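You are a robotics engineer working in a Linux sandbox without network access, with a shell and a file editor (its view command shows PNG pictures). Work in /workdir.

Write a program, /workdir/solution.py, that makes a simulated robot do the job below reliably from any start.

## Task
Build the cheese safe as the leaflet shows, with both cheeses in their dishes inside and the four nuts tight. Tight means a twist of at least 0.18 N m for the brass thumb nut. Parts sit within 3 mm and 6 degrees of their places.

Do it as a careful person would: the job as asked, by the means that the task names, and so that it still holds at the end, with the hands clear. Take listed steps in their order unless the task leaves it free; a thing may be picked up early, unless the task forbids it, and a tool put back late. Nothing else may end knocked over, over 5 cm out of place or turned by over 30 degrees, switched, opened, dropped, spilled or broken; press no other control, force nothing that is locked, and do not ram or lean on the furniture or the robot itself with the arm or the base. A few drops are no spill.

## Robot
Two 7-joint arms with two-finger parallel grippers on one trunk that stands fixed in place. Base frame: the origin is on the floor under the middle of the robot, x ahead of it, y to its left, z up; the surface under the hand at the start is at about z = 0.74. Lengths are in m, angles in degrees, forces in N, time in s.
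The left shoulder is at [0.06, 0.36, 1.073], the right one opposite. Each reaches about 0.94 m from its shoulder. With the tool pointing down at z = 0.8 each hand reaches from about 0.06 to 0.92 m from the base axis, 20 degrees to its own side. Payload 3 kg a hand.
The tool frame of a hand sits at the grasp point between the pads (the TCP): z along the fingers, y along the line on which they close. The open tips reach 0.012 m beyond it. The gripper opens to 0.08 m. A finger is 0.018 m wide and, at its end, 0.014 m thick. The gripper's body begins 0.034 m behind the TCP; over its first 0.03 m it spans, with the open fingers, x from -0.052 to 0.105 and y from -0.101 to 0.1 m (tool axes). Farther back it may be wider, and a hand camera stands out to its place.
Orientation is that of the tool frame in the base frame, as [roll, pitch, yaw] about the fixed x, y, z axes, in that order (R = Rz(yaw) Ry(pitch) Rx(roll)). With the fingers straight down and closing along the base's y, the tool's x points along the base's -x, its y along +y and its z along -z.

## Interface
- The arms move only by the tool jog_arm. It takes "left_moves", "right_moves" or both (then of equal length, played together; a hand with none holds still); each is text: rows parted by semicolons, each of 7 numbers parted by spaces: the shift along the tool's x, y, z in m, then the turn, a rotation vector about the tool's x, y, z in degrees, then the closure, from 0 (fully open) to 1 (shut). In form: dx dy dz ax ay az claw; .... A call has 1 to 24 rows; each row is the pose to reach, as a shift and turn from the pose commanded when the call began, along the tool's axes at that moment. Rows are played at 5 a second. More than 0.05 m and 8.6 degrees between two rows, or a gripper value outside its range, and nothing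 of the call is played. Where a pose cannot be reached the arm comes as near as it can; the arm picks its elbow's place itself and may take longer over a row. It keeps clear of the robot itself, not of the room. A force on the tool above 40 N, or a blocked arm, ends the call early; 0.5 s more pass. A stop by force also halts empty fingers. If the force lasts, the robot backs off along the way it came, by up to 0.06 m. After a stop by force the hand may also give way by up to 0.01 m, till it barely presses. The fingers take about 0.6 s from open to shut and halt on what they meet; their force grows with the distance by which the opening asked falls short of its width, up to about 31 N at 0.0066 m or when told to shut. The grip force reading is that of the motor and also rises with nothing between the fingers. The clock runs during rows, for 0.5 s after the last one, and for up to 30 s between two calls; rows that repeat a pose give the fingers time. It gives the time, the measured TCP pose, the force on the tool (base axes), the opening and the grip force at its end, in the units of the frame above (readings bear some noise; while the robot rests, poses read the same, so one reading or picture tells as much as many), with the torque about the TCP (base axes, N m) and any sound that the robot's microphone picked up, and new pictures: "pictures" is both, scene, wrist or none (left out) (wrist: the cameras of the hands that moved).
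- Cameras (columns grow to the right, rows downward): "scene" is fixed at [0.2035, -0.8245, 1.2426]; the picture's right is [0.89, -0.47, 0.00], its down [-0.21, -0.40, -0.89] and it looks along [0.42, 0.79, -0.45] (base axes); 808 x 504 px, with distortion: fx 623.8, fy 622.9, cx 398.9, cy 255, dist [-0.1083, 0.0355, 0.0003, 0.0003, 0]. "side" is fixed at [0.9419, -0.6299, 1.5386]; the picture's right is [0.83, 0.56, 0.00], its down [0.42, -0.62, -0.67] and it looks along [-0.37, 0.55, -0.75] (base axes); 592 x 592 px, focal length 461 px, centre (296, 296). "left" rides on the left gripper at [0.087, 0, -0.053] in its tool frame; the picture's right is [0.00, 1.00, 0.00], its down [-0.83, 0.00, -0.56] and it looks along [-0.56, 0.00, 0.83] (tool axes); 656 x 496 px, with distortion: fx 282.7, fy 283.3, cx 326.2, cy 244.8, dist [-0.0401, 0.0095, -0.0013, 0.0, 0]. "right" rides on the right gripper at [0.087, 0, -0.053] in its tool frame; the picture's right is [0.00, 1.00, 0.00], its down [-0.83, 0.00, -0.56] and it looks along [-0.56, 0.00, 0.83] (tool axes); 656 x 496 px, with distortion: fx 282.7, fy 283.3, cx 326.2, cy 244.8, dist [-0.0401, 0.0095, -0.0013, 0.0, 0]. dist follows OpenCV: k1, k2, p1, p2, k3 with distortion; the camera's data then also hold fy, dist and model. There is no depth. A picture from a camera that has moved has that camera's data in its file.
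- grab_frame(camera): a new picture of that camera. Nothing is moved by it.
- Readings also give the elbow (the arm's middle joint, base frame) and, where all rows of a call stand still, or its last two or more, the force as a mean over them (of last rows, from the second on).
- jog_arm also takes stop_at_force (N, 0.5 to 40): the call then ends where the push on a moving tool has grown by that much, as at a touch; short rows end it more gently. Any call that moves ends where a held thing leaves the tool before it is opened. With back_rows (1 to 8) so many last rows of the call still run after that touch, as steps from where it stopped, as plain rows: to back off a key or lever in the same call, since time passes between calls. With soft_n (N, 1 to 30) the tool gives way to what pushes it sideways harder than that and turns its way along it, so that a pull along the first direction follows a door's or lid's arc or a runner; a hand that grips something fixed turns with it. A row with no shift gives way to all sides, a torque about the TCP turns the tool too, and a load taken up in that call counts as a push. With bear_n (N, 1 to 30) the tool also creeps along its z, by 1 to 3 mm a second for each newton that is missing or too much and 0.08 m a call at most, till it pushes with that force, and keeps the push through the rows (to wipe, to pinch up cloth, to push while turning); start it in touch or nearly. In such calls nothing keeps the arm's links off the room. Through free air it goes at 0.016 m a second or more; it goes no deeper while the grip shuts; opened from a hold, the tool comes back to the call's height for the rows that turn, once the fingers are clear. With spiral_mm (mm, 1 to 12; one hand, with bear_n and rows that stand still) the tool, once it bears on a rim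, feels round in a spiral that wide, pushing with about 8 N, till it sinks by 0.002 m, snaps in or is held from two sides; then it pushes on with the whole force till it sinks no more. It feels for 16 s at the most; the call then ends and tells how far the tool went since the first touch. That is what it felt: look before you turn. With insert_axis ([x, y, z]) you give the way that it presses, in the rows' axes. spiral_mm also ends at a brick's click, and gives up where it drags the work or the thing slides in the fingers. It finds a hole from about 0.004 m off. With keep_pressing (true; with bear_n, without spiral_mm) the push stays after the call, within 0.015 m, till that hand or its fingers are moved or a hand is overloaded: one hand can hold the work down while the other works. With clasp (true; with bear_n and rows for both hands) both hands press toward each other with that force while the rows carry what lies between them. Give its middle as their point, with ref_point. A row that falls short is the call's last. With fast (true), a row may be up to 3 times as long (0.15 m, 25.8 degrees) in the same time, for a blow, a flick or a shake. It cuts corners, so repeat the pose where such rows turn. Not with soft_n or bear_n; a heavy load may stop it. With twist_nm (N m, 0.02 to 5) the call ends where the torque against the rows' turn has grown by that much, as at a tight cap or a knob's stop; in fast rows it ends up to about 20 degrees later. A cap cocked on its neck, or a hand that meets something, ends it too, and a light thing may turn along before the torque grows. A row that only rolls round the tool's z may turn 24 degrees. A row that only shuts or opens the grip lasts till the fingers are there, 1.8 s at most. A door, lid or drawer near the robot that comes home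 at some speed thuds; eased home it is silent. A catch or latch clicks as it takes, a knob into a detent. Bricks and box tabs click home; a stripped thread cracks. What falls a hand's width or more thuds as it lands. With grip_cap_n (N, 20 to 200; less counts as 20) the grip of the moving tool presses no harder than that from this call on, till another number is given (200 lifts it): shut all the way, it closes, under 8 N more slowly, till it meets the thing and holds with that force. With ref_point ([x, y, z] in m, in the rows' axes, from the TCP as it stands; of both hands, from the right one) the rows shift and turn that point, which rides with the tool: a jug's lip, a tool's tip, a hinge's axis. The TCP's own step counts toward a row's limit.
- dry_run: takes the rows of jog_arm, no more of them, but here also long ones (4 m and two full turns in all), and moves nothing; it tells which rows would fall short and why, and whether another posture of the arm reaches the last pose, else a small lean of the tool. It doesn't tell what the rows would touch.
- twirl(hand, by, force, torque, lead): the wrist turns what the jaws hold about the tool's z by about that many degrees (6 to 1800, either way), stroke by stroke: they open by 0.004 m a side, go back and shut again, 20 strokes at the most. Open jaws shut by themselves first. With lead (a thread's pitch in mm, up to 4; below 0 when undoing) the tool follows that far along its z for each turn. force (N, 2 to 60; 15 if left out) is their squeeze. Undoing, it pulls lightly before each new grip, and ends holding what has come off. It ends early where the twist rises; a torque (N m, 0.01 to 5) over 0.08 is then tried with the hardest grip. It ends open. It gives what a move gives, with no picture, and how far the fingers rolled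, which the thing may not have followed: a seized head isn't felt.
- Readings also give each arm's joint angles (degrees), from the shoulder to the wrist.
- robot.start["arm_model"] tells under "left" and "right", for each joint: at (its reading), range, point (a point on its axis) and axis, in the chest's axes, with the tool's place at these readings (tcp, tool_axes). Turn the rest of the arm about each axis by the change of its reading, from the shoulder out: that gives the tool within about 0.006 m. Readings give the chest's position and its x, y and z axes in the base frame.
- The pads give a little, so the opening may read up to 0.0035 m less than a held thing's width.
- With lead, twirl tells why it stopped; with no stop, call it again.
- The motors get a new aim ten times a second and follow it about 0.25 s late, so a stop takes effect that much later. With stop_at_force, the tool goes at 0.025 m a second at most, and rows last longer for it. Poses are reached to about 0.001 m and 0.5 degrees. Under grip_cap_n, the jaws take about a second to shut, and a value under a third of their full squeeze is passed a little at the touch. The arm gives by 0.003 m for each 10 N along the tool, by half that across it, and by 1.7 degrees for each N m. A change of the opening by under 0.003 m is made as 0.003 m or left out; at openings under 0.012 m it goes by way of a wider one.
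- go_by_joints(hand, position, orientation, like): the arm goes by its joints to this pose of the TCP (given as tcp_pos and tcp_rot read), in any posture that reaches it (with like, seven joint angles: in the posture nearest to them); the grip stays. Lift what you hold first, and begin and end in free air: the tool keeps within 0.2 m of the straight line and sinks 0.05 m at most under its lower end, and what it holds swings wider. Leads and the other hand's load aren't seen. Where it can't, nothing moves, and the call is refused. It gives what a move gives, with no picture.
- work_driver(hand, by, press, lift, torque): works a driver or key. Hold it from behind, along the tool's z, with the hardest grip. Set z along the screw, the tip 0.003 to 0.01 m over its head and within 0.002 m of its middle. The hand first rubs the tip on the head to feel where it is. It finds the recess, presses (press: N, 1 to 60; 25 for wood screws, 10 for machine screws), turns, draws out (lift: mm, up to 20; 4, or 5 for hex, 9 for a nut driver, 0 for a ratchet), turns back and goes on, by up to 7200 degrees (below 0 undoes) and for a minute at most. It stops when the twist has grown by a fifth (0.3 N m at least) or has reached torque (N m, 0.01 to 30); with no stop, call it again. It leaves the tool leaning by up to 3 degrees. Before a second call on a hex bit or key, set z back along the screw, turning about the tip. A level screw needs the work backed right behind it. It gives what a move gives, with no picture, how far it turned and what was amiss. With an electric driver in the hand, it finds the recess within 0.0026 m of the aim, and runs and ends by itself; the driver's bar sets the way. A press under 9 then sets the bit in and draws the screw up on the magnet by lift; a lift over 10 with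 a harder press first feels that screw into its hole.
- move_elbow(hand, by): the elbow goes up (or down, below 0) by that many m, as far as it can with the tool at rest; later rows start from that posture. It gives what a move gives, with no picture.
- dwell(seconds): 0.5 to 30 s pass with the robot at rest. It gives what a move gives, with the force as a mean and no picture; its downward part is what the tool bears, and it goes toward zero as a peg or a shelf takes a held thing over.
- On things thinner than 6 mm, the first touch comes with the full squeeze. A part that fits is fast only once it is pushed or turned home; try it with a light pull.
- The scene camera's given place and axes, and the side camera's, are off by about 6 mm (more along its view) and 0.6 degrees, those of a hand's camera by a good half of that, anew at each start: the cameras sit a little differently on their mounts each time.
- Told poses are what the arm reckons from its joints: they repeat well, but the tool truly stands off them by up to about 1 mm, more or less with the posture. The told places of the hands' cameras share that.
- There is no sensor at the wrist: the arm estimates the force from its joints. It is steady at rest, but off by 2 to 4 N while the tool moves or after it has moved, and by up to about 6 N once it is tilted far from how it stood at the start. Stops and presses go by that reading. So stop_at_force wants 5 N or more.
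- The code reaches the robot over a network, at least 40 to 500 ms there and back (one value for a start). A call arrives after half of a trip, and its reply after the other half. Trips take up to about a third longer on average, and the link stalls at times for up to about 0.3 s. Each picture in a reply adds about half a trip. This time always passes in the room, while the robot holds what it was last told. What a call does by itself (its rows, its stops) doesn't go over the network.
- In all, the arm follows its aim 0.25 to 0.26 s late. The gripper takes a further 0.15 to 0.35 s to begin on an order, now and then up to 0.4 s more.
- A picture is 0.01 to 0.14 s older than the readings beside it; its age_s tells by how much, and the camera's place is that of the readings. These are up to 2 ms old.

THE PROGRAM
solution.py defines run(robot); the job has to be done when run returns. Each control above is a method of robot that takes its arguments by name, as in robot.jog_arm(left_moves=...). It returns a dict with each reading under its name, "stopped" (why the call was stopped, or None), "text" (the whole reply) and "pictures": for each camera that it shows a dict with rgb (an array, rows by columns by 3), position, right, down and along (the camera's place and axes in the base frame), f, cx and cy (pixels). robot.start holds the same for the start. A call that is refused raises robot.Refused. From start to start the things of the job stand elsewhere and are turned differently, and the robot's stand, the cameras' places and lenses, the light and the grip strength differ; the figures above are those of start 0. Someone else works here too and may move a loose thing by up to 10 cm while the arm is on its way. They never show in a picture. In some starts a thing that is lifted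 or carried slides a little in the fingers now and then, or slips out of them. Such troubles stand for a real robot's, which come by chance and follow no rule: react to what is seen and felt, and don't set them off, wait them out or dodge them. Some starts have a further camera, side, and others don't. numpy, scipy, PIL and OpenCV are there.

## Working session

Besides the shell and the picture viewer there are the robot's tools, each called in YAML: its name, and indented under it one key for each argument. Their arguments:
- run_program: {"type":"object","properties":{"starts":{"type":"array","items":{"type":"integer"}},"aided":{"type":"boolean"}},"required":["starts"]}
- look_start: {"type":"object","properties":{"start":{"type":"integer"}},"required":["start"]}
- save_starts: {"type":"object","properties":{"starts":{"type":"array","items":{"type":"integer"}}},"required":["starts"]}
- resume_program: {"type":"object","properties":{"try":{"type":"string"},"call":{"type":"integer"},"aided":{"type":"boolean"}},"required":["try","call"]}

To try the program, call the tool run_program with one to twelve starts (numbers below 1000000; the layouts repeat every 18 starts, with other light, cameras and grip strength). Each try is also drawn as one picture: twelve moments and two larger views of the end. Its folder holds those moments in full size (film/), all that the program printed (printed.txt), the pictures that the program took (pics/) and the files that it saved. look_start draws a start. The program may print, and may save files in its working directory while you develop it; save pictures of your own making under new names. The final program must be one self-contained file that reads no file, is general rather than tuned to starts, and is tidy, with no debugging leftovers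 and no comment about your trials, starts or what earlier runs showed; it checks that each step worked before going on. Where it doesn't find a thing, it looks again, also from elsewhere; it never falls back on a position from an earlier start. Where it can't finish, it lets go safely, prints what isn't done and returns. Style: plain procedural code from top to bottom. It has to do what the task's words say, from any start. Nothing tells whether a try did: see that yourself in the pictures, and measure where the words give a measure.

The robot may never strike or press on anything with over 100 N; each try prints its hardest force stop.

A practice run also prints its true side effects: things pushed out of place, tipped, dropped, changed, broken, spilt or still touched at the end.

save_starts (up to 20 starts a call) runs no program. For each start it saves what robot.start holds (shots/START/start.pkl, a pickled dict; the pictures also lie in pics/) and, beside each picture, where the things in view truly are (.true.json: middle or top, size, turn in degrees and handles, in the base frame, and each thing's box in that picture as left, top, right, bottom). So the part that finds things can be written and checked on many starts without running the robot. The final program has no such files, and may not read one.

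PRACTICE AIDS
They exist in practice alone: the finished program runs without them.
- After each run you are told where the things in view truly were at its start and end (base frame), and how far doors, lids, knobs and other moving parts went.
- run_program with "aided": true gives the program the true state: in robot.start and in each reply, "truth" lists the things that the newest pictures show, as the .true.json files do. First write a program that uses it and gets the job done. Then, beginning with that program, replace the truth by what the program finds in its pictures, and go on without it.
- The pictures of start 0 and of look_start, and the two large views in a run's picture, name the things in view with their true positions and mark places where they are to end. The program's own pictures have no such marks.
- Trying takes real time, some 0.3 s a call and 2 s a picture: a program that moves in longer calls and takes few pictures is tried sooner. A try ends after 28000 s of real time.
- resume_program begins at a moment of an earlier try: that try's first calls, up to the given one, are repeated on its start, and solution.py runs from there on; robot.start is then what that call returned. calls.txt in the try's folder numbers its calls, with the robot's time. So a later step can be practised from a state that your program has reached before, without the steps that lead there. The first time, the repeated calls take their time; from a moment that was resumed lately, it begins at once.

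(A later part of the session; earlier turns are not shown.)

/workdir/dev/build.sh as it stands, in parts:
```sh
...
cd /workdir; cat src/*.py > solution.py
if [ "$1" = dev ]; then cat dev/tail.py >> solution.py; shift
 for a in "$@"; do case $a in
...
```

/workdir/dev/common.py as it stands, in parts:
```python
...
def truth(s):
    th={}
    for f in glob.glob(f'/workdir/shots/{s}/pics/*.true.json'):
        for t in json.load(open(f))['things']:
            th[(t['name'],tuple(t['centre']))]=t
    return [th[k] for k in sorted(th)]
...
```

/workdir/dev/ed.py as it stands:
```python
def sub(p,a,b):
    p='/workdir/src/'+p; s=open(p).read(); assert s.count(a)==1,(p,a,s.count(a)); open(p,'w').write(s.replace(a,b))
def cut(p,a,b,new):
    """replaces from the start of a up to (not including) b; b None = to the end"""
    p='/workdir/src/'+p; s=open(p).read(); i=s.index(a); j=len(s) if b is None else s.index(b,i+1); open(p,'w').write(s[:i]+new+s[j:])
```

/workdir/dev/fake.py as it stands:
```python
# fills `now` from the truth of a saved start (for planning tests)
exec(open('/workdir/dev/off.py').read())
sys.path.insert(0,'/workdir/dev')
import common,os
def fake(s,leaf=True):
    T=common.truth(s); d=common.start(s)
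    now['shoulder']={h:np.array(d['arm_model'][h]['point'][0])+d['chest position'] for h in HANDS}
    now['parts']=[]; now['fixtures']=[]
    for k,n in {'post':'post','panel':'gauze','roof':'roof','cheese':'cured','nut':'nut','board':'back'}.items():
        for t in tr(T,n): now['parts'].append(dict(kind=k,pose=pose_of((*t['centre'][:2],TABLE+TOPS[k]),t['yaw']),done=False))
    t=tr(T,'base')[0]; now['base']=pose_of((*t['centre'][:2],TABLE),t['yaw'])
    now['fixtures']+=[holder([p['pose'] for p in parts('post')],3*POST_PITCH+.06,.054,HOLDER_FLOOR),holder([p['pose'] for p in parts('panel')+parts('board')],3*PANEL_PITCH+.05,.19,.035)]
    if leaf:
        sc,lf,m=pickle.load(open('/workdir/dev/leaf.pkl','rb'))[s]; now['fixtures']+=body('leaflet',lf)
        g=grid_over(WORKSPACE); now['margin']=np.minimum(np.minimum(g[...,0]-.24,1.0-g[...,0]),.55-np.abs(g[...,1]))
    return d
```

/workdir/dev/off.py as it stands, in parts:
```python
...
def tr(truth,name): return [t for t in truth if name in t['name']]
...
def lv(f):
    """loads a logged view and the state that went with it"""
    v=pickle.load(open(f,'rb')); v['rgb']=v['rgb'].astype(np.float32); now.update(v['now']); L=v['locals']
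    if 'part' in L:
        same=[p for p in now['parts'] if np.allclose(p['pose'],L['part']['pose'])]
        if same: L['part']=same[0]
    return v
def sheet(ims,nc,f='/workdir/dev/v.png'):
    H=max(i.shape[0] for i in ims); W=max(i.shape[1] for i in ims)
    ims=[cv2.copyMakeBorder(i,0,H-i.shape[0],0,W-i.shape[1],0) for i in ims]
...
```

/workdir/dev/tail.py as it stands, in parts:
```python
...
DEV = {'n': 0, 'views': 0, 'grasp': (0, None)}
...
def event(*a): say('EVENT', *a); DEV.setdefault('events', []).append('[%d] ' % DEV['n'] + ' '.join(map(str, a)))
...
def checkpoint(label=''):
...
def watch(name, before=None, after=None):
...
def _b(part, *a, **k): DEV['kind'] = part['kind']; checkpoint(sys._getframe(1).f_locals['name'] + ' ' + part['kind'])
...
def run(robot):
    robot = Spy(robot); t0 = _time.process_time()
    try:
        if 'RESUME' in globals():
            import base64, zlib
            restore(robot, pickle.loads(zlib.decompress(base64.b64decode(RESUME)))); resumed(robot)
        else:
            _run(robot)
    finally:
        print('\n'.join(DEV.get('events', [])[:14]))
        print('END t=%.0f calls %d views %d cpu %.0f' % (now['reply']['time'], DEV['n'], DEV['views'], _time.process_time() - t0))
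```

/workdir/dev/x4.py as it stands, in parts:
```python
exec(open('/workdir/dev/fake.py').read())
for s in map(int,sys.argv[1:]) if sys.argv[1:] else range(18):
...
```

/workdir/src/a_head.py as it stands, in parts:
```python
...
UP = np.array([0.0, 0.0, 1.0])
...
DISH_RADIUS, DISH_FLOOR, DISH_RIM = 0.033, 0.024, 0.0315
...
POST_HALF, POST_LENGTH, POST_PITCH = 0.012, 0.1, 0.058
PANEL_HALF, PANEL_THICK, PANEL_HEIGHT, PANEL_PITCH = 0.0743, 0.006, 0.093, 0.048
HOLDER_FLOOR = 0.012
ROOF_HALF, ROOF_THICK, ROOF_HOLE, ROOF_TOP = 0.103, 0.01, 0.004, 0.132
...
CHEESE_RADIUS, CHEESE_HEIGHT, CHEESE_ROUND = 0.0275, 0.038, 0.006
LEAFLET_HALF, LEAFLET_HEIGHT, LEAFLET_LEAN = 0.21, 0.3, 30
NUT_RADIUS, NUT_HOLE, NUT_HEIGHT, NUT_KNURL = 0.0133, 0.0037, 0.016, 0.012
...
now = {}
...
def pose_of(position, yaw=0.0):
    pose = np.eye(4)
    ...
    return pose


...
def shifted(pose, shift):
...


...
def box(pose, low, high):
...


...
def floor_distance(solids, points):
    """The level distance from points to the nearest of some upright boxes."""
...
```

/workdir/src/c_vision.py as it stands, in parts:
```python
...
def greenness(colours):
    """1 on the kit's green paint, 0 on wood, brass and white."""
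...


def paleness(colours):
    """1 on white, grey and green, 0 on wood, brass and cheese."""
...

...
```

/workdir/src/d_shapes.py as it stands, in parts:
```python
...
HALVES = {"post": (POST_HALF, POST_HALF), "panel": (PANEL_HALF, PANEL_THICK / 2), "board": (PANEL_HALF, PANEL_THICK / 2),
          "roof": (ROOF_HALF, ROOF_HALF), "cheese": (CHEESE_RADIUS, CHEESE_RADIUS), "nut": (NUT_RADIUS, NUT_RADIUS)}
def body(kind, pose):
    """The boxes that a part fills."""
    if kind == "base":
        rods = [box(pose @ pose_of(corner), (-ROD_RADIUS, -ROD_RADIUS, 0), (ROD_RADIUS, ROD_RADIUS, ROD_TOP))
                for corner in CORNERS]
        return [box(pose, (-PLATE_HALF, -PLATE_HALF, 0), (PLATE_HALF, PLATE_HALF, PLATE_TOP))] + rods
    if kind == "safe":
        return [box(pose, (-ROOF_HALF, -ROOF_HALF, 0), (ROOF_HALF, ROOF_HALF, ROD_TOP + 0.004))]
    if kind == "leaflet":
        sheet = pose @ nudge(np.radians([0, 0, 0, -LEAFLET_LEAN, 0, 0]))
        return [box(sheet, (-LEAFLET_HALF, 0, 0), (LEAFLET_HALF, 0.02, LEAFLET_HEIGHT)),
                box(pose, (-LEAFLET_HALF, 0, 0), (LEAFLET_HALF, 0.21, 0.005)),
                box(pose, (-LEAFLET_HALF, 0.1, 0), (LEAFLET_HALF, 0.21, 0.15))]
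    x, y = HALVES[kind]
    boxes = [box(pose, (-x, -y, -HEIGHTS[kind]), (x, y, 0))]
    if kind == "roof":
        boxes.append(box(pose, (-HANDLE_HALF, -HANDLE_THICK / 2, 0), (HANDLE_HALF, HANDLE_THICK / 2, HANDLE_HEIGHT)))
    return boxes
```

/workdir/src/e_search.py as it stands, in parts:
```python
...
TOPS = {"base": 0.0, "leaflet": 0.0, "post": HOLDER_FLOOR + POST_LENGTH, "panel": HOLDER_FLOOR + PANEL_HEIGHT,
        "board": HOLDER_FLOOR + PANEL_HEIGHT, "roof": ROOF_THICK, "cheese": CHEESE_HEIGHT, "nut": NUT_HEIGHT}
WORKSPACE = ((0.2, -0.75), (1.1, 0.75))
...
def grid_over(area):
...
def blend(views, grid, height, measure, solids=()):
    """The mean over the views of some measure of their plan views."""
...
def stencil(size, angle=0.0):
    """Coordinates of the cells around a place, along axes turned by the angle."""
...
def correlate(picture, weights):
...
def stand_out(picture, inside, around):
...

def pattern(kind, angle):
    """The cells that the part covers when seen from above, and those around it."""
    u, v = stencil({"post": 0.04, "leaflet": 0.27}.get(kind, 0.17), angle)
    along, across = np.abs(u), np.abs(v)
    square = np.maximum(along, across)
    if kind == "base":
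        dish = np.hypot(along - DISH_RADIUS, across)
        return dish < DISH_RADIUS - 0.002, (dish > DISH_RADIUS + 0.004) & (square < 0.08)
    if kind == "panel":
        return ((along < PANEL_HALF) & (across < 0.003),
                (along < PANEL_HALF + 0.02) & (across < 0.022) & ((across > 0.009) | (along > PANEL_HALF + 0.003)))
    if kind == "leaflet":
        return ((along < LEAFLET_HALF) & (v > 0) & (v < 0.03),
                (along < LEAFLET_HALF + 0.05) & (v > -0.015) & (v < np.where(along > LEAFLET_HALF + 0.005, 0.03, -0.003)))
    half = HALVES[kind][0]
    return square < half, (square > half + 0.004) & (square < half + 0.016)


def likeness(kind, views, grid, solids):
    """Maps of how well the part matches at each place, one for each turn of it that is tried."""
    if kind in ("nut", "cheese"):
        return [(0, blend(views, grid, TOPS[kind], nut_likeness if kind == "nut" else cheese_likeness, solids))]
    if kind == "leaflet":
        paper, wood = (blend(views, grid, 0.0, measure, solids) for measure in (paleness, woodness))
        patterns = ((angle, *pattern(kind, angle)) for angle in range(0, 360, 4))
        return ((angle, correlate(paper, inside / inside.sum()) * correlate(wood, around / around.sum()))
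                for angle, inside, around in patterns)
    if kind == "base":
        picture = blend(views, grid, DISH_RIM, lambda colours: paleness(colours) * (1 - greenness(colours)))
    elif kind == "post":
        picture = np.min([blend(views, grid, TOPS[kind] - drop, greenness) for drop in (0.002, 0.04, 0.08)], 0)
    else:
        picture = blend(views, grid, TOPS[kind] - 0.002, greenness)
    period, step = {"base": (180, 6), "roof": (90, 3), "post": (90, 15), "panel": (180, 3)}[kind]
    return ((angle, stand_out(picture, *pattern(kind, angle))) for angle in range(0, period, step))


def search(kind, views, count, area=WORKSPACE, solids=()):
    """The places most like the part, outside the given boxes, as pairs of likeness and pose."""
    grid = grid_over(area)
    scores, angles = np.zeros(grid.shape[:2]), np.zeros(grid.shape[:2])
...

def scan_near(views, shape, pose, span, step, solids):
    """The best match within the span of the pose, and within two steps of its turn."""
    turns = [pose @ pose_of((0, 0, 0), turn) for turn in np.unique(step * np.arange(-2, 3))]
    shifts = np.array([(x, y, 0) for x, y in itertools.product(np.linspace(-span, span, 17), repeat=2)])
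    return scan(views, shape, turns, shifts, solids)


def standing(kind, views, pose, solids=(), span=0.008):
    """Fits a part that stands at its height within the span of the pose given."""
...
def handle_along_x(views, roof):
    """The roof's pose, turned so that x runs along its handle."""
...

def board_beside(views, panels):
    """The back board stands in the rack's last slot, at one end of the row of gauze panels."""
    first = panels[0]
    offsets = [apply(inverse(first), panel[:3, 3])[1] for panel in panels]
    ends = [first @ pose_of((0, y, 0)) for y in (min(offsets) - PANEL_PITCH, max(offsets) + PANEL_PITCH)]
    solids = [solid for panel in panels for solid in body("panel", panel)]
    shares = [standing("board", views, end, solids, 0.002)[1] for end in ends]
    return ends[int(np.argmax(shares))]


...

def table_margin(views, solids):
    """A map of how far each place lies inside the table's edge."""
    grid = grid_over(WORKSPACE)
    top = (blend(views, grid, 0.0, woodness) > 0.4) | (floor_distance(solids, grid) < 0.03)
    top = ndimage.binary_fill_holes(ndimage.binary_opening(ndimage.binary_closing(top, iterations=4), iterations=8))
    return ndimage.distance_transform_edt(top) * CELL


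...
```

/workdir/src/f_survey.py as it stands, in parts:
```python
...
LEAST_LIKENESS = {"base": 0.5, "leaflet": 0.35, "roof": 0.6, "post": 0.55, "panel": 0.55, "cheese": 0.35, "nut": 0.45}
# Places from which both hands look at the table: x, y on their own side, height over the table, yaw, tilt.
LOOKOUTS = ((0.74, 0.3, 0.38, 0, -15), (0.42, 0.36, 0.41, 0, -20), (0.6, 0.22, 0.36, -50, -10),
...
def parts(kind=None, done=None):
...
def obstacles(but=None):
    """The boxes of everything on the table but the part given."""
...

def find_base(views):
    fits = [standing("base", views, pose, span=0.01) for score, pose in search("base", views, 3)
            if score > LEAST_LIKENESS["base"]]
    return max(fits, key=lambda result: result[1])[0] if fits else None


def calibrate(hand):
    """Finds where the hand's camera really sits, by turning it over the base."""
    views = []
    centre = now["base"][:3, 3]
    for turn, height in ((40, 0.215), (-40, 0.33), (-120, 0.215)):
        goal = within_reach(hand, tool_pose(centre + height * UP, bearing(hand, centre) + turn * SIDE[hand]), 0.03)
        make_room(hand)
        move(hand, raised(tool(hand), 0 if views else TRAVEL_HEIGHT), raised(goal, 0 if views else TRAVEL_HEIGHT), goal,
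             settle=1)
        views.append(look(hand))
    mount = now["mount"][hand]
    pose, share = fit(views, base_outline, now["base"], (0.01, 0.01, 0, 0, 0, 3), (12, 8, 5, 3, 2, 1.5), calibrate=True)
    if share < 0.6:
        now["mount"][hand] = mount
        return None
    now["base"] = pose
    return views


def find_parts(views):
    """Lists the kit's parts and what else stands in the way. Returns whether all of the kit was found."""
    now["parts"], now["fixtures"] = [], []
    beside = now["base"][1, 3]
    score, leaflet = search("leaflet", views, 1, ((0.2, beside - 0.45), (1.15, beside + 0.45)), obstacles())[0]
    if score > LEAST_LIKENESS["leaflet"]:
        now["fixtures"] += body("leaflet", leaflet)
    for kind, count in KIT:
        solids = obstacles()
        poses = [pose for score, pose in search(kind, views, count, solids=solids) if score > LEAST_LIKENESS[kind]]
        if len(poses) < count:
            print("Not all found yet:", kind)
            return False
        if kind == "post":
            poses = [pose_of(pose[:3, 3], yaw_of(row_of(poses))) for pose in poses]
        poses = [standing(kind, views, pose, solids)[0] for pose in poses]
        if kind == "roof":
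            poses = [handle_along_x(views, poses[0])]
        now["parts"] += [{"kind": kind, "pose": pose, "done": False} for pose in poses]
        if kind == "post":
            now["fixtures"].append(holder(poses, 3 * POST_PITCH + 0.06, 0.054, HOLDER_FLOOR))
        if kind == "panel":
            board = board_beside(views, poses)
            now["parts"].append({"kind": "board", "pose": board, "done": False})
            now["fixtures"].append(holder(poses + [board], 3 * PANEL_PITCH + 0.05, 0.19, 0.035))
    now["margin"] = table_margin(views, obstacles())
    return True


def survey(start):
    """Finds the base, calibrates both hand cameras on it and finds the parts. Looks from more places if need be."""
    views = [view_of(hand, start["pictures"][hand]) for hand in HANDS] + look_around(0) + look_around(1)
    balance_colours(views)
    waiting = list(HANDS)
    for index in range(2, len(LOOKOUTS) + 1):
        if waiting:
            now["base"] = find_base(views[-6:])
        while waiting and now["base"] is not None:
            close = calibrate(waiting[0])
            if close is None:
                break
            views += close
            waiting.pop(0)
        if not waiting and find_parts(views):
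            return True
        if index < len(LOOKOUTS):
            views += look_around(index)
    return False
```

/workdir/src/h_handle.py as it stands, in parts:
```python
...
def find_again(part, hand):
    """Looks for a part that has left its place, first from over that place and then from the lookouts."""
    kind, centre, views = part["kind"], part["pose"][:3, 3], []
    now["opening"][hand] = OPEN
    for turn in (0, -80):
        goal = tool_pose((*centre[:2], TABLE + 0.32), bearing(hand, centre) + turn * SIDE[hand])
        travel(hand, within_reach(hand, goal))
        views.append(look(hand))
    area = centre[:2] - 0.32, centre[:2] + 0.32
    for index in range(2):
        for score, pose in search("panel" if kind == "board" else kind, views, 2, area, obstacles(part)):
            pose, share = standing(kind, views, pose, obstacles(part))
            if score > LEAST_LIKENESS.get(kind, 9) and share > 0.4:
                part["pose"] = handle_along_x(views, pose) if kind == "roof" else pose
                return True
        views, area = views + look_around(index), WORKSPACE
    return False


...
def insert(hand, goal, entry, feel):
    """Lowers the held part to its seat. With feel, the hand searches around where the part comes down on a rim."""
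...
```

run_program:
  starts: [0,1,10,3]
  aided: true

```text
start 0: the program crashed; ended at 88 s after 34 calls; force stops 0; side effects: none; picture: runs/014_start0/film.png
truly, at the start (base frame, m): cheese safe base middle [0.648, 0.021, 0.813], turned -86.0 degrees; corner post middle [0.528, 0.373, 0.802], turned -98.0 degrees; corner post middle [0.52, 0.316, 0.802], turned -98.0 degrees; corner post middle [0.511, 0.259, 0.802], turned -8.0 degrees; corner post middle [0.503, 0.201, 0.802], turned 82.0 degrees; gauze panel middle [0.746, 0.24, 0.798], turned -79.0 degrees; gauze panel middle [0.794, 0.249, 0.798], turned -79.0 degrees; gauze panel middle [0.841, 0.258, 0.798], turned -79.0 degrees; back board middle [0.888, 0.267, 0.798], turned -79.0 degrees; small cured cheese middle [0.576, -0.201, 0.759], turned 151.0 degrees; small cured cheese middle [0.618, -0.286, 0.759], turned 86.0 degrees; cheese safe roof middle [0.795, -0.26, 0.758], turned -90.0 degrees; brass thumb nut middle [0.454, -0.313, 0.748], turned 54.0 degrees; brass thumb nut middle [0.645, -0.432, 0.748], turned -113.0 degrees; brass thumb nut middle [0.846, -0.058, 0.748], turned 8.0 degrees; brass thumb nut middle [0.848, 0.021, 0.748], turned 100.0 degrees
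truly, at the end (base frame, m): cheese safe base middle [0.449, 0.021, 0.813], turned -86.0 degrees; corner post middle [0.528, 0.373, 0.802], turned -98.0 degrees; corner post middle [0.52, 0.316, 0.802], turned -98.0 degrees; corner post middle [0.511, 0.259, 0.802], turned -8.0 degrees; corner post middle [0.503, 0.201, 0.802], turned 82.0 degrees; gauze panel middle [0.746, 0.24, 0.798], turned -79.0 degrees; gauze panel middle [0.794, 0.249, 0.798], turned -79.0 degrees; gauze panel middle [0.841, 0.258, 0.798], turned -79.0 degrees; back board middle [0.888, 0.267, 0.798], turned -79.0 degrees; small cured cheese middle [0.576, -0.201, 0.759], turned 151.0 degrees; small cured cheese middle [0.618, -0.286, 0.759], turned 86.0 degrees; cheese safe roof middle [0.795, -0.26, 0.758], turned -90.0 degrees; brass thumb nut middle [0.454, -0.313, 0.748], turned 54.0 degrees; brass thumb nut middle [0.645, -0.432, 0.748], turned -113.0 degrees; brass thumb nut middle [0.846, -0.058, 0.748], turned 8.0 degrees; brass thumb nut middle [0.848, 0.021, 0.748], turned 100.0 degrees

END t=88 calls 34 views 12 cpu 26
Traceback (most recent call last):
  File "solution.py", line 1552, in run
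    _run(robot)
    ~~~~^^^^^^^
  File "solution.py", line 1468, in run
    print("done" if build() else "not done")
                    ~~~~~^^
  File "solution.py", line 1457, in build
    if not fit_part(part):
           ~~~~~~~~^^^^^^
  File "solution.py", line 1524, in g
    if before: before(*a, **k)
               ~~~~~~^^^^^^^^^
  File "solution.py", line 1529, in _b
    def _b(part, *a, **k): DEV['kind'] = part['kind']; checkpoint(sys._getframe(1).f_locals['name'] + ' ' + part['kind'])
                                                                  ~~~~~~~~~~~~~~~~~~~~~~~~~^^^^^^^^
KeyError: "local variable ''name'' is not defined"

start 1: the program crashed; ended at 42 s after 21 calls; force stops 0; side effects: none; picture: runs/014_start1/film.png
truly, at the start (base frame, m): cheese safe base middle [0.688, 0.061, 0.813], turned 9.0 degrees; corner post middle [0.779, -0.302, 0.802], turned 94.0 degrees; corner post middle [0.775, -0.244, 0.802], turned 94.0 degrees; corner post middle [0.772, -0.186, 0.802], turned -176.0 degrees; corner post middle [0.768, -0.128, 0.802], turned -86.0 degrees; gauze panel middle [0.612, -0.215, 0.798], turned 85.0 degrees; gauze panel middle [0.564, -0.211, 0.798], turned 85.0 degrees; gauze panel middle [0.516, -0.207, 0.798], turned 85.0 degrees; back board middle [0.469, -0.203, 0.798], turned 85.0 degrees; small cured cheese middle [0.846, 0.24, 0.759], turned 5.0 degrees; small cured cheese middle [0.752, 0.396, 0.759], turned -49.0 degrees; cheese safe roof middle [0.576, 0.326, 0.758], turned -88.0 degrees; brass thumb nut middle [0.746, 0.243, 0.748], turned -163.0 degrees; brass thumb nut middle [0.694, 0.488, 0.748], turned -6.0 degrees; brass thumb nut middle [0.511, 0.089, 0.748], turned -43.0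 degrees; brass thumb nut middle [0.388, -0.206, 0.748], turned -127.0 degrees
truly, at the end (base frame, m): cheese safe base middle [0.688, 0.061, 0.813], turned 9.0 degrees; corner post middle [0.779, -0.302, 0.802], turned 94.0 degrees; corner post middle [0.775, -0.244, 0.802], turned 94.0 degrees; corner post middle [0.772, -0.186, 0.802], turned -176.0 degrees; corner post middle [0.768, -0.128, 0.802], turned -86.0 degrees; gauze panel middle [0.612, -0.215, 0.798], turned 85.0 degrees; gauze panel middle [0.564, -0.211, 0.798], turned 85.0 degrees; gauze panel middle [0.516, -0.207, 0.798], turned 85.0 degrees; back board middle [0.469, -0.203, 0.798], turned 85.0 degrees; small cured cheese middle [0.846, 0.24, 0.759], turned 5.0 degrees; small cured cheese middle [0.752, 0.396, 0.759], turned -49.0 degrees; cheese safe roof middle [0.576, 0.326, 0.758], turned -88.0 degrees; brass thumb nut middle [0.746, 0.243, 0.748], turned -163.0 degrees; brass thumb nut middle [0.694, 0.488, 0.748], turned -6.0 degrees; brass thumb nut middle [0.511, 0.089, 0.748], turned -43.0 degrees; brass thumb nut middle [0.388, -0.206, 0.748], turned -127.0 degrees

END t=41 calls 21 views 10 cpu 25
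Traceback (most recent call last):
  File "solution.py", line 1552, in run
    _run(robot)
    ~~~~^^^^^^^
  File "solution.py", line 1467, in run
    arrange()
    ~~~~~~~^^
  File "solution.py", line 1525, in g
    r = f(*a, **k)
  File "solution.py", line 1399, in arrange
    if all(set_aside(part, swept(shift)) for part in in_the_way(shift)):
       ~~~^^^^^^^^^^^^^^^^^^^^^^^^^^^^^^^^^^^^^^^^^^^^^^^^^^^^^^^^^^^^^
  File "solution.py", line 1399, in <genexpr>
    if all(set_aside(part, swept(shift)) for part in in_the_way(shift)):
           ~~~~~~~~~^^^^^^^^^^^^^^^^^^^^
  File "solution.py", line 1524, in g
    if before: before(*a, **k)
               ~~~~~~^^^^^^^^^
  File "solution.py", line 1529, in _b
    def _b(part, *a, **k): DEV['kind'] = part['kind']; checkpoint(sys._getframe(1).f_locals['name'] + ' ' + part['kind'])
                                                                  ~~~~~~~~~~~~~~~~~~~~~~~~~^^^^^^^^
KeyError: "local variable ''name'' is not defined"

start 10: the program crashed; ended at 94 s after 33 calls; force stops 0; side effects: none; picture: runs/014_start10/film.png
truly, at the start (base frame, m): cheese safe base middle [0.683, -0.02, 0.813], turned -94.0 degrees; corner post middle [0.541, 0.367, 0.802], turned -75.0 degrees; corner post middle [0.557, 0.311, 0.802], turned -75.0 degrees; corner post middle [0.572, 0.255, 0.802], turned 15.0 degrees; corner post middle [0.587, 0.199, 0.802], turned 105.0 degrees; gauze panel middle [0.745, 0.29, 0.798], turned -111.0 degrees; gauze panel middle [0.79, 0.272, 0.798], turned -111.0 degrees; gauze panel middle [0.834, 0.255, 0.798], turned -111.0 degrees; back board middle [0.879, 0.237, 0.798], turned -111.0 degrees; small cured cheese middle [0.472, -0.055, 0.759], turned 162.0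 degrees; small cured cheese middle [0.551, -0.267, 0.759], turned 9.0 degrees; cheese safe roof middle [0.753, -0.286, 0.758], turned -85.0 degrees; brass thumb nut middle [0.615, -0.478, 0.748], turned 168.0 degrees; brass thumb nut middle [0.801, -0.462, 0.748], turned -121.0 degrees; brass thumb nut middle [0.9, -0.174, 0.748], turned 30.0 degrees; brass thumb nut middle [0.844, -0.127, 0.748], turned -50.0 degrees
truly, at the end (base frame, m): cheese safe base middle [0.625, -0.001, 0.813], turned -94.0 degrees; corner post middle [0.541, 0.367, 0.802], turned -75.0 degrees; corner post middle [0.557, 0.311, 0.802], turned -75.0 degrees; corner post middle [0.572, 0.255, 0.802], turned 15.0 degrees; corner post middle [0.587, 0.199, 0.802], turned 105.0 degrees; gauze panel middle [0.745, 0.29, 0.798], turned -111.0 degrees; gauze panel middle [0.79, 0.272, 0.798], turned -111.0 degrees; gauze panel middle [0.834, 0.255, 0.798], turned -111.0 degrees; back board middle [0.879, 0.237, 0.798], turned -111.0 degrees; small cured cheese middle [0.472, -0.055, 0.759], turned 162.0 degrees; small cured cheese middle [0.551, -0.267, 0.759], turned 9.0 degrees; cheese safe roof middle [0.753, -0.286, 0.758], turned -85.0 degrees; brass thumb nut middle [0.615, -0.478, 0.748], turned 168.0 degrees; brass thumb nut middle [0.801, -0.462, 0.748], turned -121.0 degrees; brass thumb nut middle [0.9, -0.174, 0.748], turned 30.0 degrees; brass thumb nut middle [0.844, -0.127, 0.748], turned -50.0 degrees

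END t=94 calls 33 views 12 cpu 25
Traceback (most recent call last):
  File "solution.py", line 1552, in run
    _run(robot)
    ~~~~^^^^^^^
  File "solution.py", line 1468, in run
    print("done" if build() else "not done")
                    ~~~~~^^
  File "solution.py", line 1457, in build
    if not fit_part(part):
           ~~~~~~~~^^^^^^
  File "solution.py", line 1524, in g
    if before: before(*a, **k)
               ~~~~~~^^^^^^^^^
  File "solution.py", line 1529, in _b
    def _b(part, *a, **k): DEV['kind'] = part['kind']; checkpoint(sys._getframe(1).f_locals['name'] + ' ' + part['kind'])
                                                                  ~~~~~~~~~~~~~~~~~~~~~~~~~^^^^^^^^
KeyError: "local variable ''name'' is not defined"

start 3: the program ran to its end; ended at 96 s after 34 calls; force stops 0; side effects: none; picture: runs/014_start3/film.png
truly, at the start (base frame, m): cheese safe base middle [0.688, -0.065, 0.813], turned -168.0 degrees; corner post middle [0.564, 0.272, 0.802], turned -95.0 degrees; corner post middle [0.559, 0.215, 0.802], turned -95.0 degrees; corner post middle [0.554, 0.157, 0.802], turned -5.0 degrees; corner post middle [0.549, 0.099, 0.802], turned 85.0 degrees; gauze panel middle [0.703, 0.226, 0.798], turned -94.0 degrees; gauze panel middle [0.751, 0.222, 0.798], turned -94.0 degrees; gauze panel middle [0.799, 0.219, 0.798], turned -94.0 degrees; back board middle [0.846, 0.215, 0.798], turned -94.0 degrees; small cured cheese middle [0.496, -0.018, 0.759], turned 61.0 degrees; small cured cheese middle [0.512, -0.327, 0.759], turned 125.0 degrees; cheese safe roof middle [0.756, -0.432, 0.758], turned -94.0 degrees; brass thumb nut middle [0.591, -0.245, 0.748], turned -172.0 degrees; brass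 thumb nut middle [0.704, -0.225, 0.748], turned 160.0 degrees; brass thumb nut middle [0.805, -0.24, 0.748], turned -141.0 degrees; brass thumb nut middle [0.858, 0.016, 0.748], turned -91.0 degrees
truly, at the end (base frame, m): cheese safe base middle [0.688, -0.065, 0.813], turned -168.0 degrees; corner post middle [0.564, 0.272, 0.802], turned -95.0 degrees; corner post middle [0.559, 0.215, 0.802], turned -95.0 degrees; corner post middle [0.554, 0.157, 0.802], turned -5.0 degrees; corner post middle [0.549, 0.099, 0.802], turned 85.0 degrees; gauze panel middle [0.703, 0.226, 0.798], turned -94.0 degrees; gauze panel middle [0.751, 0.222, 0.798], turned -94.0 degrees; gauze panel middle [0.799, 0.219, 0.798], turned -94.0 degrees; back board middle [0.846, 0.215, 0.798], turned -94.0 degrees; small cured cheese middle [0.496, -0.018, 0.759], turned 61.0 degrees; small cured cheese middle [0.512, -0.327, 0.759], turned 125.0 degrees; cheese safe roof middle [0.756, -0.432, 0.758], turned -94.0 degrees; brass thumb nut middle [0.591, -0.245, 0.748], turned -172.0 degrees; brass thumb nut middle [0.704, -0.225, 0.748], turned 160.0 degrees; brass thumb nut middle [0.805, -0.24, 0.748], turned -141.0 degrees; brass thumb nut middle [0.858, 0.016, 0.748], turned -91.0 degrees
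Not all found yet: post
Not all found yet: post
Not all found yet: post
Not all found yet: post

END t=96 calls 34 views 16 cpu 42
```

```bash
cd /workdir && python3 - <<'E'
s=open('dev/tail.py').read()
s=s.replace("""def _b(part, *a, **k): DEV['kind'] = part['kind']; checkpoint(sys._getframe(1).f_locals['name'] + ' ' + part['kind'])
for _n in ('fit_part', 'set_aside', 'tighten'): watch(_n, _b,""","""for _n in ('fit_part', 'set_aside', 'tighten'): watch(_n, lambda part, *a, _n=_n, **k: (DEV.update(kind=part['kind']), checkpoint(_n + ' ' + part['kind'])),""")
s=s.replace("""    finally:
        print(""","""    except Exception:
        import traceback; event('CRASH', traceback.format_exc()[-500:])
    finally:
        print(""")
open('dev/tail.py','w').write(s)
E
cat > dev/x9.py <<'E'
exec(open('/workdir/dev/off.py').read())
fs=sorted(glob.glob(sys.argv[1]+'/v*.pkl'))[:10]; V=[lv(f) for f in fs]; lv(sorted(glob.glob(sys.argv[1]+'/v*.pkl'))[10])
for v in V[:4]: v['rgb']*=now['balance'][v['name']]
print([(k,np.round(h,2),np.round(f[:2,3],2)) for k,(f,h) in enumerate(now['fixtures'])])
for sc,p in search('post',V,6,solids=obstacles()): print(round(sc,2),p[:2,3])
g=grid_over(WORKSPACE)
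ims=[(blend(V,g,TOPS['post']-d,greenness)*255).astype(np.uint8)[::-1,::-1][100:400,100:450] for d in (.002,.04,.08)]
ims=[cv2.cvtColor(i,cv2.COLOR_GRAY2BGR) for i in ims]+[cv2.resize(np.clip(v['rgb'][:,:,::-1],0,255).astype(np.uint8),(350,300)) for v in V if v['name']=='left']
sheet(ims,4)
E
python3 dev/x9.py runs/014_start3
```

```text
[(0, array([0.21, 0.01, 0.15]), array([ 0.99, -0.08])), (1, array([0.21, 0.1 , 0.  ]), array([ 1.01, -0.08])), (2, array([0.21, 0.05, 0.08]), array([ 1.06, -0.08]))]
0.68 [0.55  0.098]
0.59 [0.562 0.272]
0.59 [0.556 0.156]
0.49 [0.558 0.214]
0.44 [ 0.904 -0.224]
0.21 [0.7   0.168]
```

View /workdir/dev/v.png

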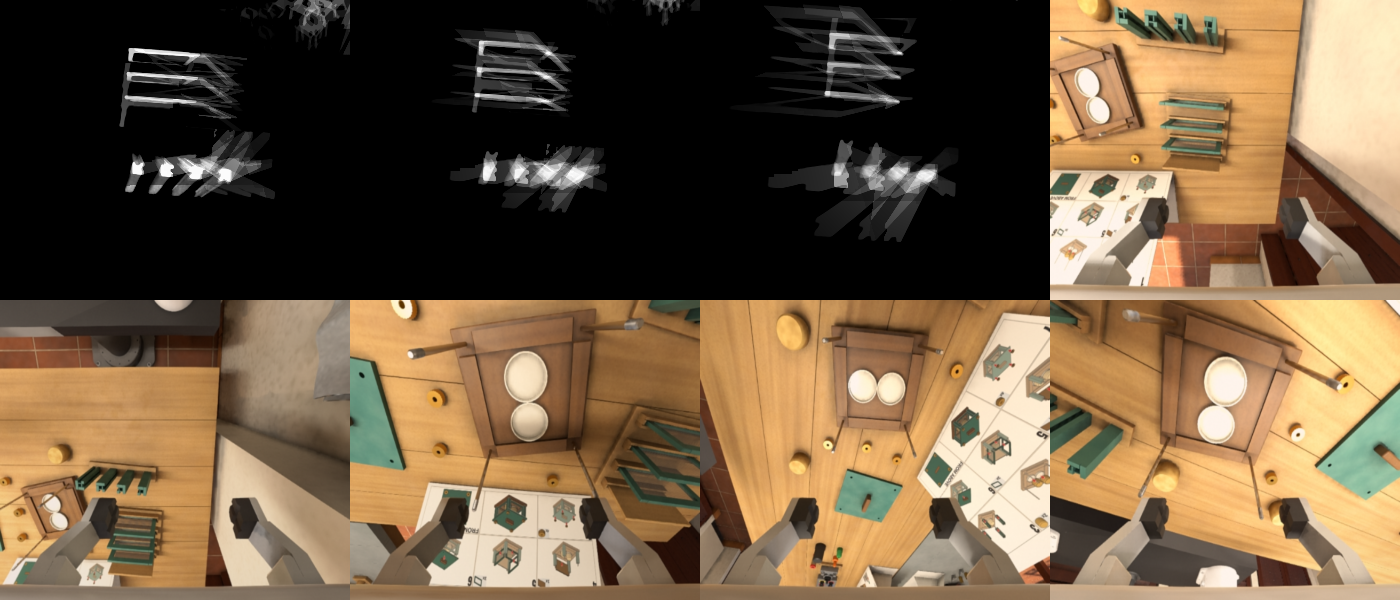

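```bash
cd /workdir && cat > /tmp/ed5.py <<'E'
exec(open('/workdir/dev/ed.py').read())
cut('e_search.py','def pattern','def scan_near','''def pattern(kind, angle):
    """The cells that the thing covers when seen from above, and those around it."""
    u, v = stencil(0.27 if kind == "leaflet" else 0.17, angle)
    along, across = np.abs(u), np.abs(v)
    square = np.maximum(along, across)
    if kind == "base":
        dish = np.hypot(along - DISH_RADIUS, across)
        return dish < DISH_RADIUS - 0.002, (dish > DISH_RADIUS + 0.004) & (square < 0.08)
    if kind == "stand":
        post = np.maximum(np.abs(np.abs(along - POST_PITCH) - POST_PITCH / 2), across)
        return post < POST_HALF, (post > POST_HALF + 0.004) & (post < POST_PITCH / 2)
    if kind == "rack":
        across = np.minimum(across, np.abs(across - PANEL_PITCH))
        return ((along < PANEL_HALF) & (across < 0.003),
                (along < PANEL_HALF + 0.02) & (across < 0.022) & ((across > 0.009) | (along > PANEL_HALF + 0.003)))
    if kind == "leaflet":
        return ((along < LEAFLET_HALF) & (v > 0) & (v < 0.03),
                (along < LEAFLET_HALF + 0.05) & (v > -0.015) & (v < np.where(along > LEAFLET_HALF + 0.005, 0.03, -0.003)))
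    return square < ROOF_HALF, (square > ROOF_HALF + 0.004) & (square < ROOF_HALF + 0.016)


def likeness(kind, views, grid, solids):
    """Maps of how well the thing matches at each place, one for each turn of it that is tried."""
    if kind in ("nut", "cheese"):
        return [(0, blend(views, grid, TOPS[kind], nut_likeness if kind == "nut" else cheese_likeness, solids))]
    if kind == "leaflet":
        paper, wood = (blend(views, grid, 0.0, measure, solids) for measure in (paleness, woodness))
        patterns = ((angle, *pattern(kind, angle)) for angle in range(0, 360, 4))
        return ((angle, correlate(paper, inside / inside.sum()) * correlate(wood, around / around.sum()))
                for angle, inside, around in patterns)
    if kind == "base":
        picture = blend(views, grid, DISH_RIM, lambda colours: paleness(colours) * (1 - greenness(colours)))
    elif kind == "stand":
        picture = np.min([blend(views, grid, TOPS[kind] - drop, greenness) for drop in (0.002, 0.04, 0.08)], 0)
    else:
        picture = blend(views, grid, TOPS[kind] - 0.002, greenness)
    angles = range(0, 90 if kind == "roof" else 180, 6 if kind == "base" else 2)
    return ((angle, stand_out(picture, *pattern(kind, angle))) for angle in angles)


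def search(kind, views, count, area=WORKSPACE, solids=()):
    """The places most like the thing, outside the given boxes, the best first."""
    grid = grid_over(area)
    scores, angles = np.zeros(grid.shape[:2]), np.zeros(grid.shape[:2])
    for angle, score in likeness(kind, views, grid, solids):
        angles[score > scores] = angle
        scores = np.maximum(scores, score)
    scores[floor_distance(solids, grid) < 0.005] = 0
    places = []
    while len(places) < count and scores.max() > LEAST_LIKENESS[kind]:
        best = np.unravel_index(np.argmax(scores), scores.shape)
        places.append(pose_of(grid[best] + TOPS[kind] * UP, angles[best]))
        scores[floor_distance(body(kind, places[-1]), grid) < 0.02] = 0
    return places


''')
cut('e_search.py','TOPS = ','WORKSPACE','''TOPS = {"base": 0.0, "leaflet": 0.0, "stand": HOLDER_FLOOR + POST_LENGTH, "rack": HOLDER_FLOOR + PANEL_HEIGHT,
        "roof": ROOF_THICK, "cheese": CHEESE_HEIGHT, "nut": NUT_HEIGHT}
LEAST_LIKENESS = {"base": 0.5, "leaflet": 0.35, "stand": 0.4, "rack": 0.4, "roof": 0.6, "cheese": 0.35, "nut": 0.45}
''')
cut('e_search.py','def board_beside','def table_margin','''def board_beside(views, panels):
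    """The back board stands in the rack's last slot, at one end of the row of gauze panels."""
    ends = [panel @ pose_of((0, y, 0)) for panel, y in ((panels[0], -PANEL_PITCH), (panels[-1], PANEL_PITCH))]
    solids = [solid for panel in panels for solid in body("panel", panel)]
    return max(ends, key=lambda end: standing("board", views, end, solids, 0.002)[1])


''')
sub('d_shapes.py','''    x, y = HALVES[kind]
    boxes''','''    if kind == "stand":
        return [box(pose, (-0.117, -0.027, -HOLDER_FLOOR - POST_LENGTH), (0.117, 0.027, -POST_LENGTH))]
    if kind == "rack":
        return [box(pose, (-0.092, -0.097, -HOLDER_FLOOR - PANEL_HEIGHT), (0.092, 0.097, 0.025 - PANEL_HEIGHT))]
    x, y = HALVES[kind]
    boxes''')
cut('f_survey.py','KIT = ','# Places from','')
cut('f_survey.py','def find_base','def calibrate','''def find_base(views):
    fits = [standing("base", views, pose, span=0.01) for pose in search("base", views, 3)]
    return max(fits, key=lambda result: result[1])[0] if fits else None


''')
cut('f_survey.py','def find_parts','def survey','''def find_parts(views):
    """Lists the kit's parts and what else stands in the way. Returns whether all of the kit was found."""
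    now["parts"], now["fixtures"] = [], []
    beside = now["base"][1, 3]
    for leaflet in search("leaflet", views, 1, ((0.2, beside - 0.45), (1.15, beside + 0.45)), obstacles()):
        now["fixtures"] += body("leaflet", leaflet)
    for thing, count in (("roof", 1), ("stand", 1), ("rack", 1), ("cheese", 2), ("nut", 4)):
        solids = obstacles()
        poses = search(thing, views, count, solids=solids)
        if len(poses) < count:
            print("Not found yet:", thing)
            return False
        kind = {"stand": "post", "rack": "panel"}.get(thing, thing)
        if thing == "stand":
            now["fixtures"] += body("stand", poses[0])
            poses = [poses[0] @ pose_of((step * POST_PITCH, 0, 0)) for step in (-1.5, -0.5, 0.5, 1.5)]
        if thing == "rack":
            poses = [poses[0] @ pose_of((0, step * PANEL_PITCH, 0)) for step in (-1, 0, 1)]
        poses = [standing(kind, views, pose, solids)[0] for pose in poses]
        if thing == "roof":
            poses = [handle_along_x(views, poses[0])]
        now["parts"] += [{"kind": kind, "pose": pose, "done": False} for pose in poses]
        if thing == "rack":
            board = board_beside(views, poses)
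            now["parts"].append({"kind": "board", "pose": board, "done": False})
            now["fixtures"] += body("rack", shifted(poses[1], (board - poses[1])[:3, 3] / 4))
    now["margin"] = table_margin(views, obstacles())
    return True


''')
cut('h_handle.py','        for score, pose in search("panel"','        views, area = views','''        for pose in search(kind, views, 2, area, obstacles(part)) if kind in TOPS else ():
            pose, share = standing(kind, views, pose, obstacles(part))
            if share > 0.4:
                part["pose"] = handle_along_x(views, pose) if kind == "roof" else pose
                return True
''')
E
python3 /tmp/ed5.py
python3 - <<'E'
s=open('/workdir/dev/fake.py').read()
s=s.replace("TABLE+TOPS[k]","TABLE+TOPS[{'post':'stand','panel':'rack','board':'rack'}.get(k,k)]")
i=s.index("    now['fixtures']+=[holder"); j=s.index("    if leaf")
s=s[:i]+"""    for k,g in (('stand',parts('post')),('rack',parts('panel')+parts('board'))):
        c=np.mean([p['pose'][:3,3] for p in g],0); w=g[0]['pose'][:3,3]-c
        now['fixtures']+=body(k,pose_of(c,np.degrees(np.arctan2(w[1],w[0]))+90*(k=='rack')))
"""+s[j:]
open('/workdir/dev/fake.py','w').write(s)
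E
cat > dev/x9.py <<'E'
# re-runs find_parts on logged survey views; prints likenesses and errors
exec(open('/workdir/dev/off.py').read())
sys.path.insert(0,'/workdir/dev'); import common
for d in sys.argv[1:]:
    fs=sorted(glob.glob(d+'/v*.pkl')); V=[lv(f) for f in fs[:10]]; lv(fs[10] if len(fs)>10 else fs[9]); T=common.truth(int(d.split('start')[1])%18)
    for v in V[:4]: v['rgb']*=now['balance'][v['name']]
    _l=likeness; out=[]
    def likeness(kind,views,grid,solids):
        L=list(_l(kind,views,grid,solids)); m=np.max([s for a,s in L],0); m[floor_distance(solids,grid)<.005]=0; r=[]
        for i in range({'nut':5,'cheese':3}.get(kind,2)):
            b=np.unravel_index(m.argmax(),m.shape); r.append('%.2f'%m[b]); m[np.linalg.norm(grid-grid[b],axis=-1)<{'nut':.025,'cheese':.05}.get(kind,.2)]=0
        out.append(kind+' '+','.join(r)); return L
    ok=find_parts(V); likeness=_l
    err={}
    for p in parts():
        n={'panel':'gauze','cheese':'cured','board':'back'}.get(p['kind'],p['kind']); err[p['kind']]=max(err.get(p['kind'],0),round(1e3*min(np.linalg.norm(np.array(t['centre'][:2])-p['pose'][:2,3]) for t in tr(T,n)),1))
    print(d[-8:],ok,' | '.join(out),[float(e) for e in err.values()])
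E
python3 dev/x9.py runs/014_start{0,1,3,10} runs/009_start{2,8,11}; dev/build.sh dev
```

```text
4_start0 True leaflet 0.78,0.46 | roof 0.93,0.18 | stand 0.71,0.20 | rack 0.83,0.31 | cheese 0.76,0.68,0.55 | nut 0.99,0.91,0.82,0.82,0.38 [1.4, 0.9, 1.7, 1.4, 1.5, 1.4]
4_start1 True leaflet 0.79,0.46 | roof 0.91,0.20 | stand 0.71,0.24 | rack 0.64,0.21 | cheese 0.60,0.57,0.35 | nut 0.86,0.75,0.55,0.53,0.26 [1.4, 2.6, 4.1, 1.5, 2.0, 2.6]
4_start3 True leaflet 0.80,0.46 | roof 0.92,0.17 | stand 0.54,0.16 | rack 0.88,0.19 | cheese 0.69,0.67,0.41 | nut 0.95,0.91,0.90,0.82,0.29 [1.9, 2.3, 0.7, 1.7, 3.1, 1.1]
_start10 True leaflet 0.80,0.45 | roof 0.93,0.13 | stand 0.70,0.21 | rack 0.83,0.30 | cheese 0.80,0.71,0.52 | nut 0.93,0.81,0.75,0.75,0.37 [0.6, 0.8, 1.0, 0.6, 0.9, 2.0]
9_start2 True leaflet 0.81,0.44 | roof 0.92,0.19 | stand 0.67,0.15 | rack 0.86,0.22 | cheese 0.75,0.72,0.28 | nut 0.85,0.85,0.84,0.72,0.39 [2.4, 3.7, 1.1, 1.0, 3.2, 2.5]
9_start8 True leaflet 0.83,0.47 | roof 0.92,0.18 | stand 0.57,0.16 | rack 0.84,0.19 | cheese 0.77,0.74,0.33 | nut 0.88,0.85,0.83,0.80,0.29 [1.9, 2.3, 2.0, 1.8, 1.4, 1.7]
_start11 True leaflet 0.71,0.43 | roof 0.93,0.19 | stand 0.69,0.13 | rack 0.83,0.17 | cheese 0.69,0.62,0.31 | nut 0.94,0.87,0.80,0.75,0.28 [2.2, 1.9, 1.7, 1.1, 2.0, 2.4]
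1546 solution.py
```

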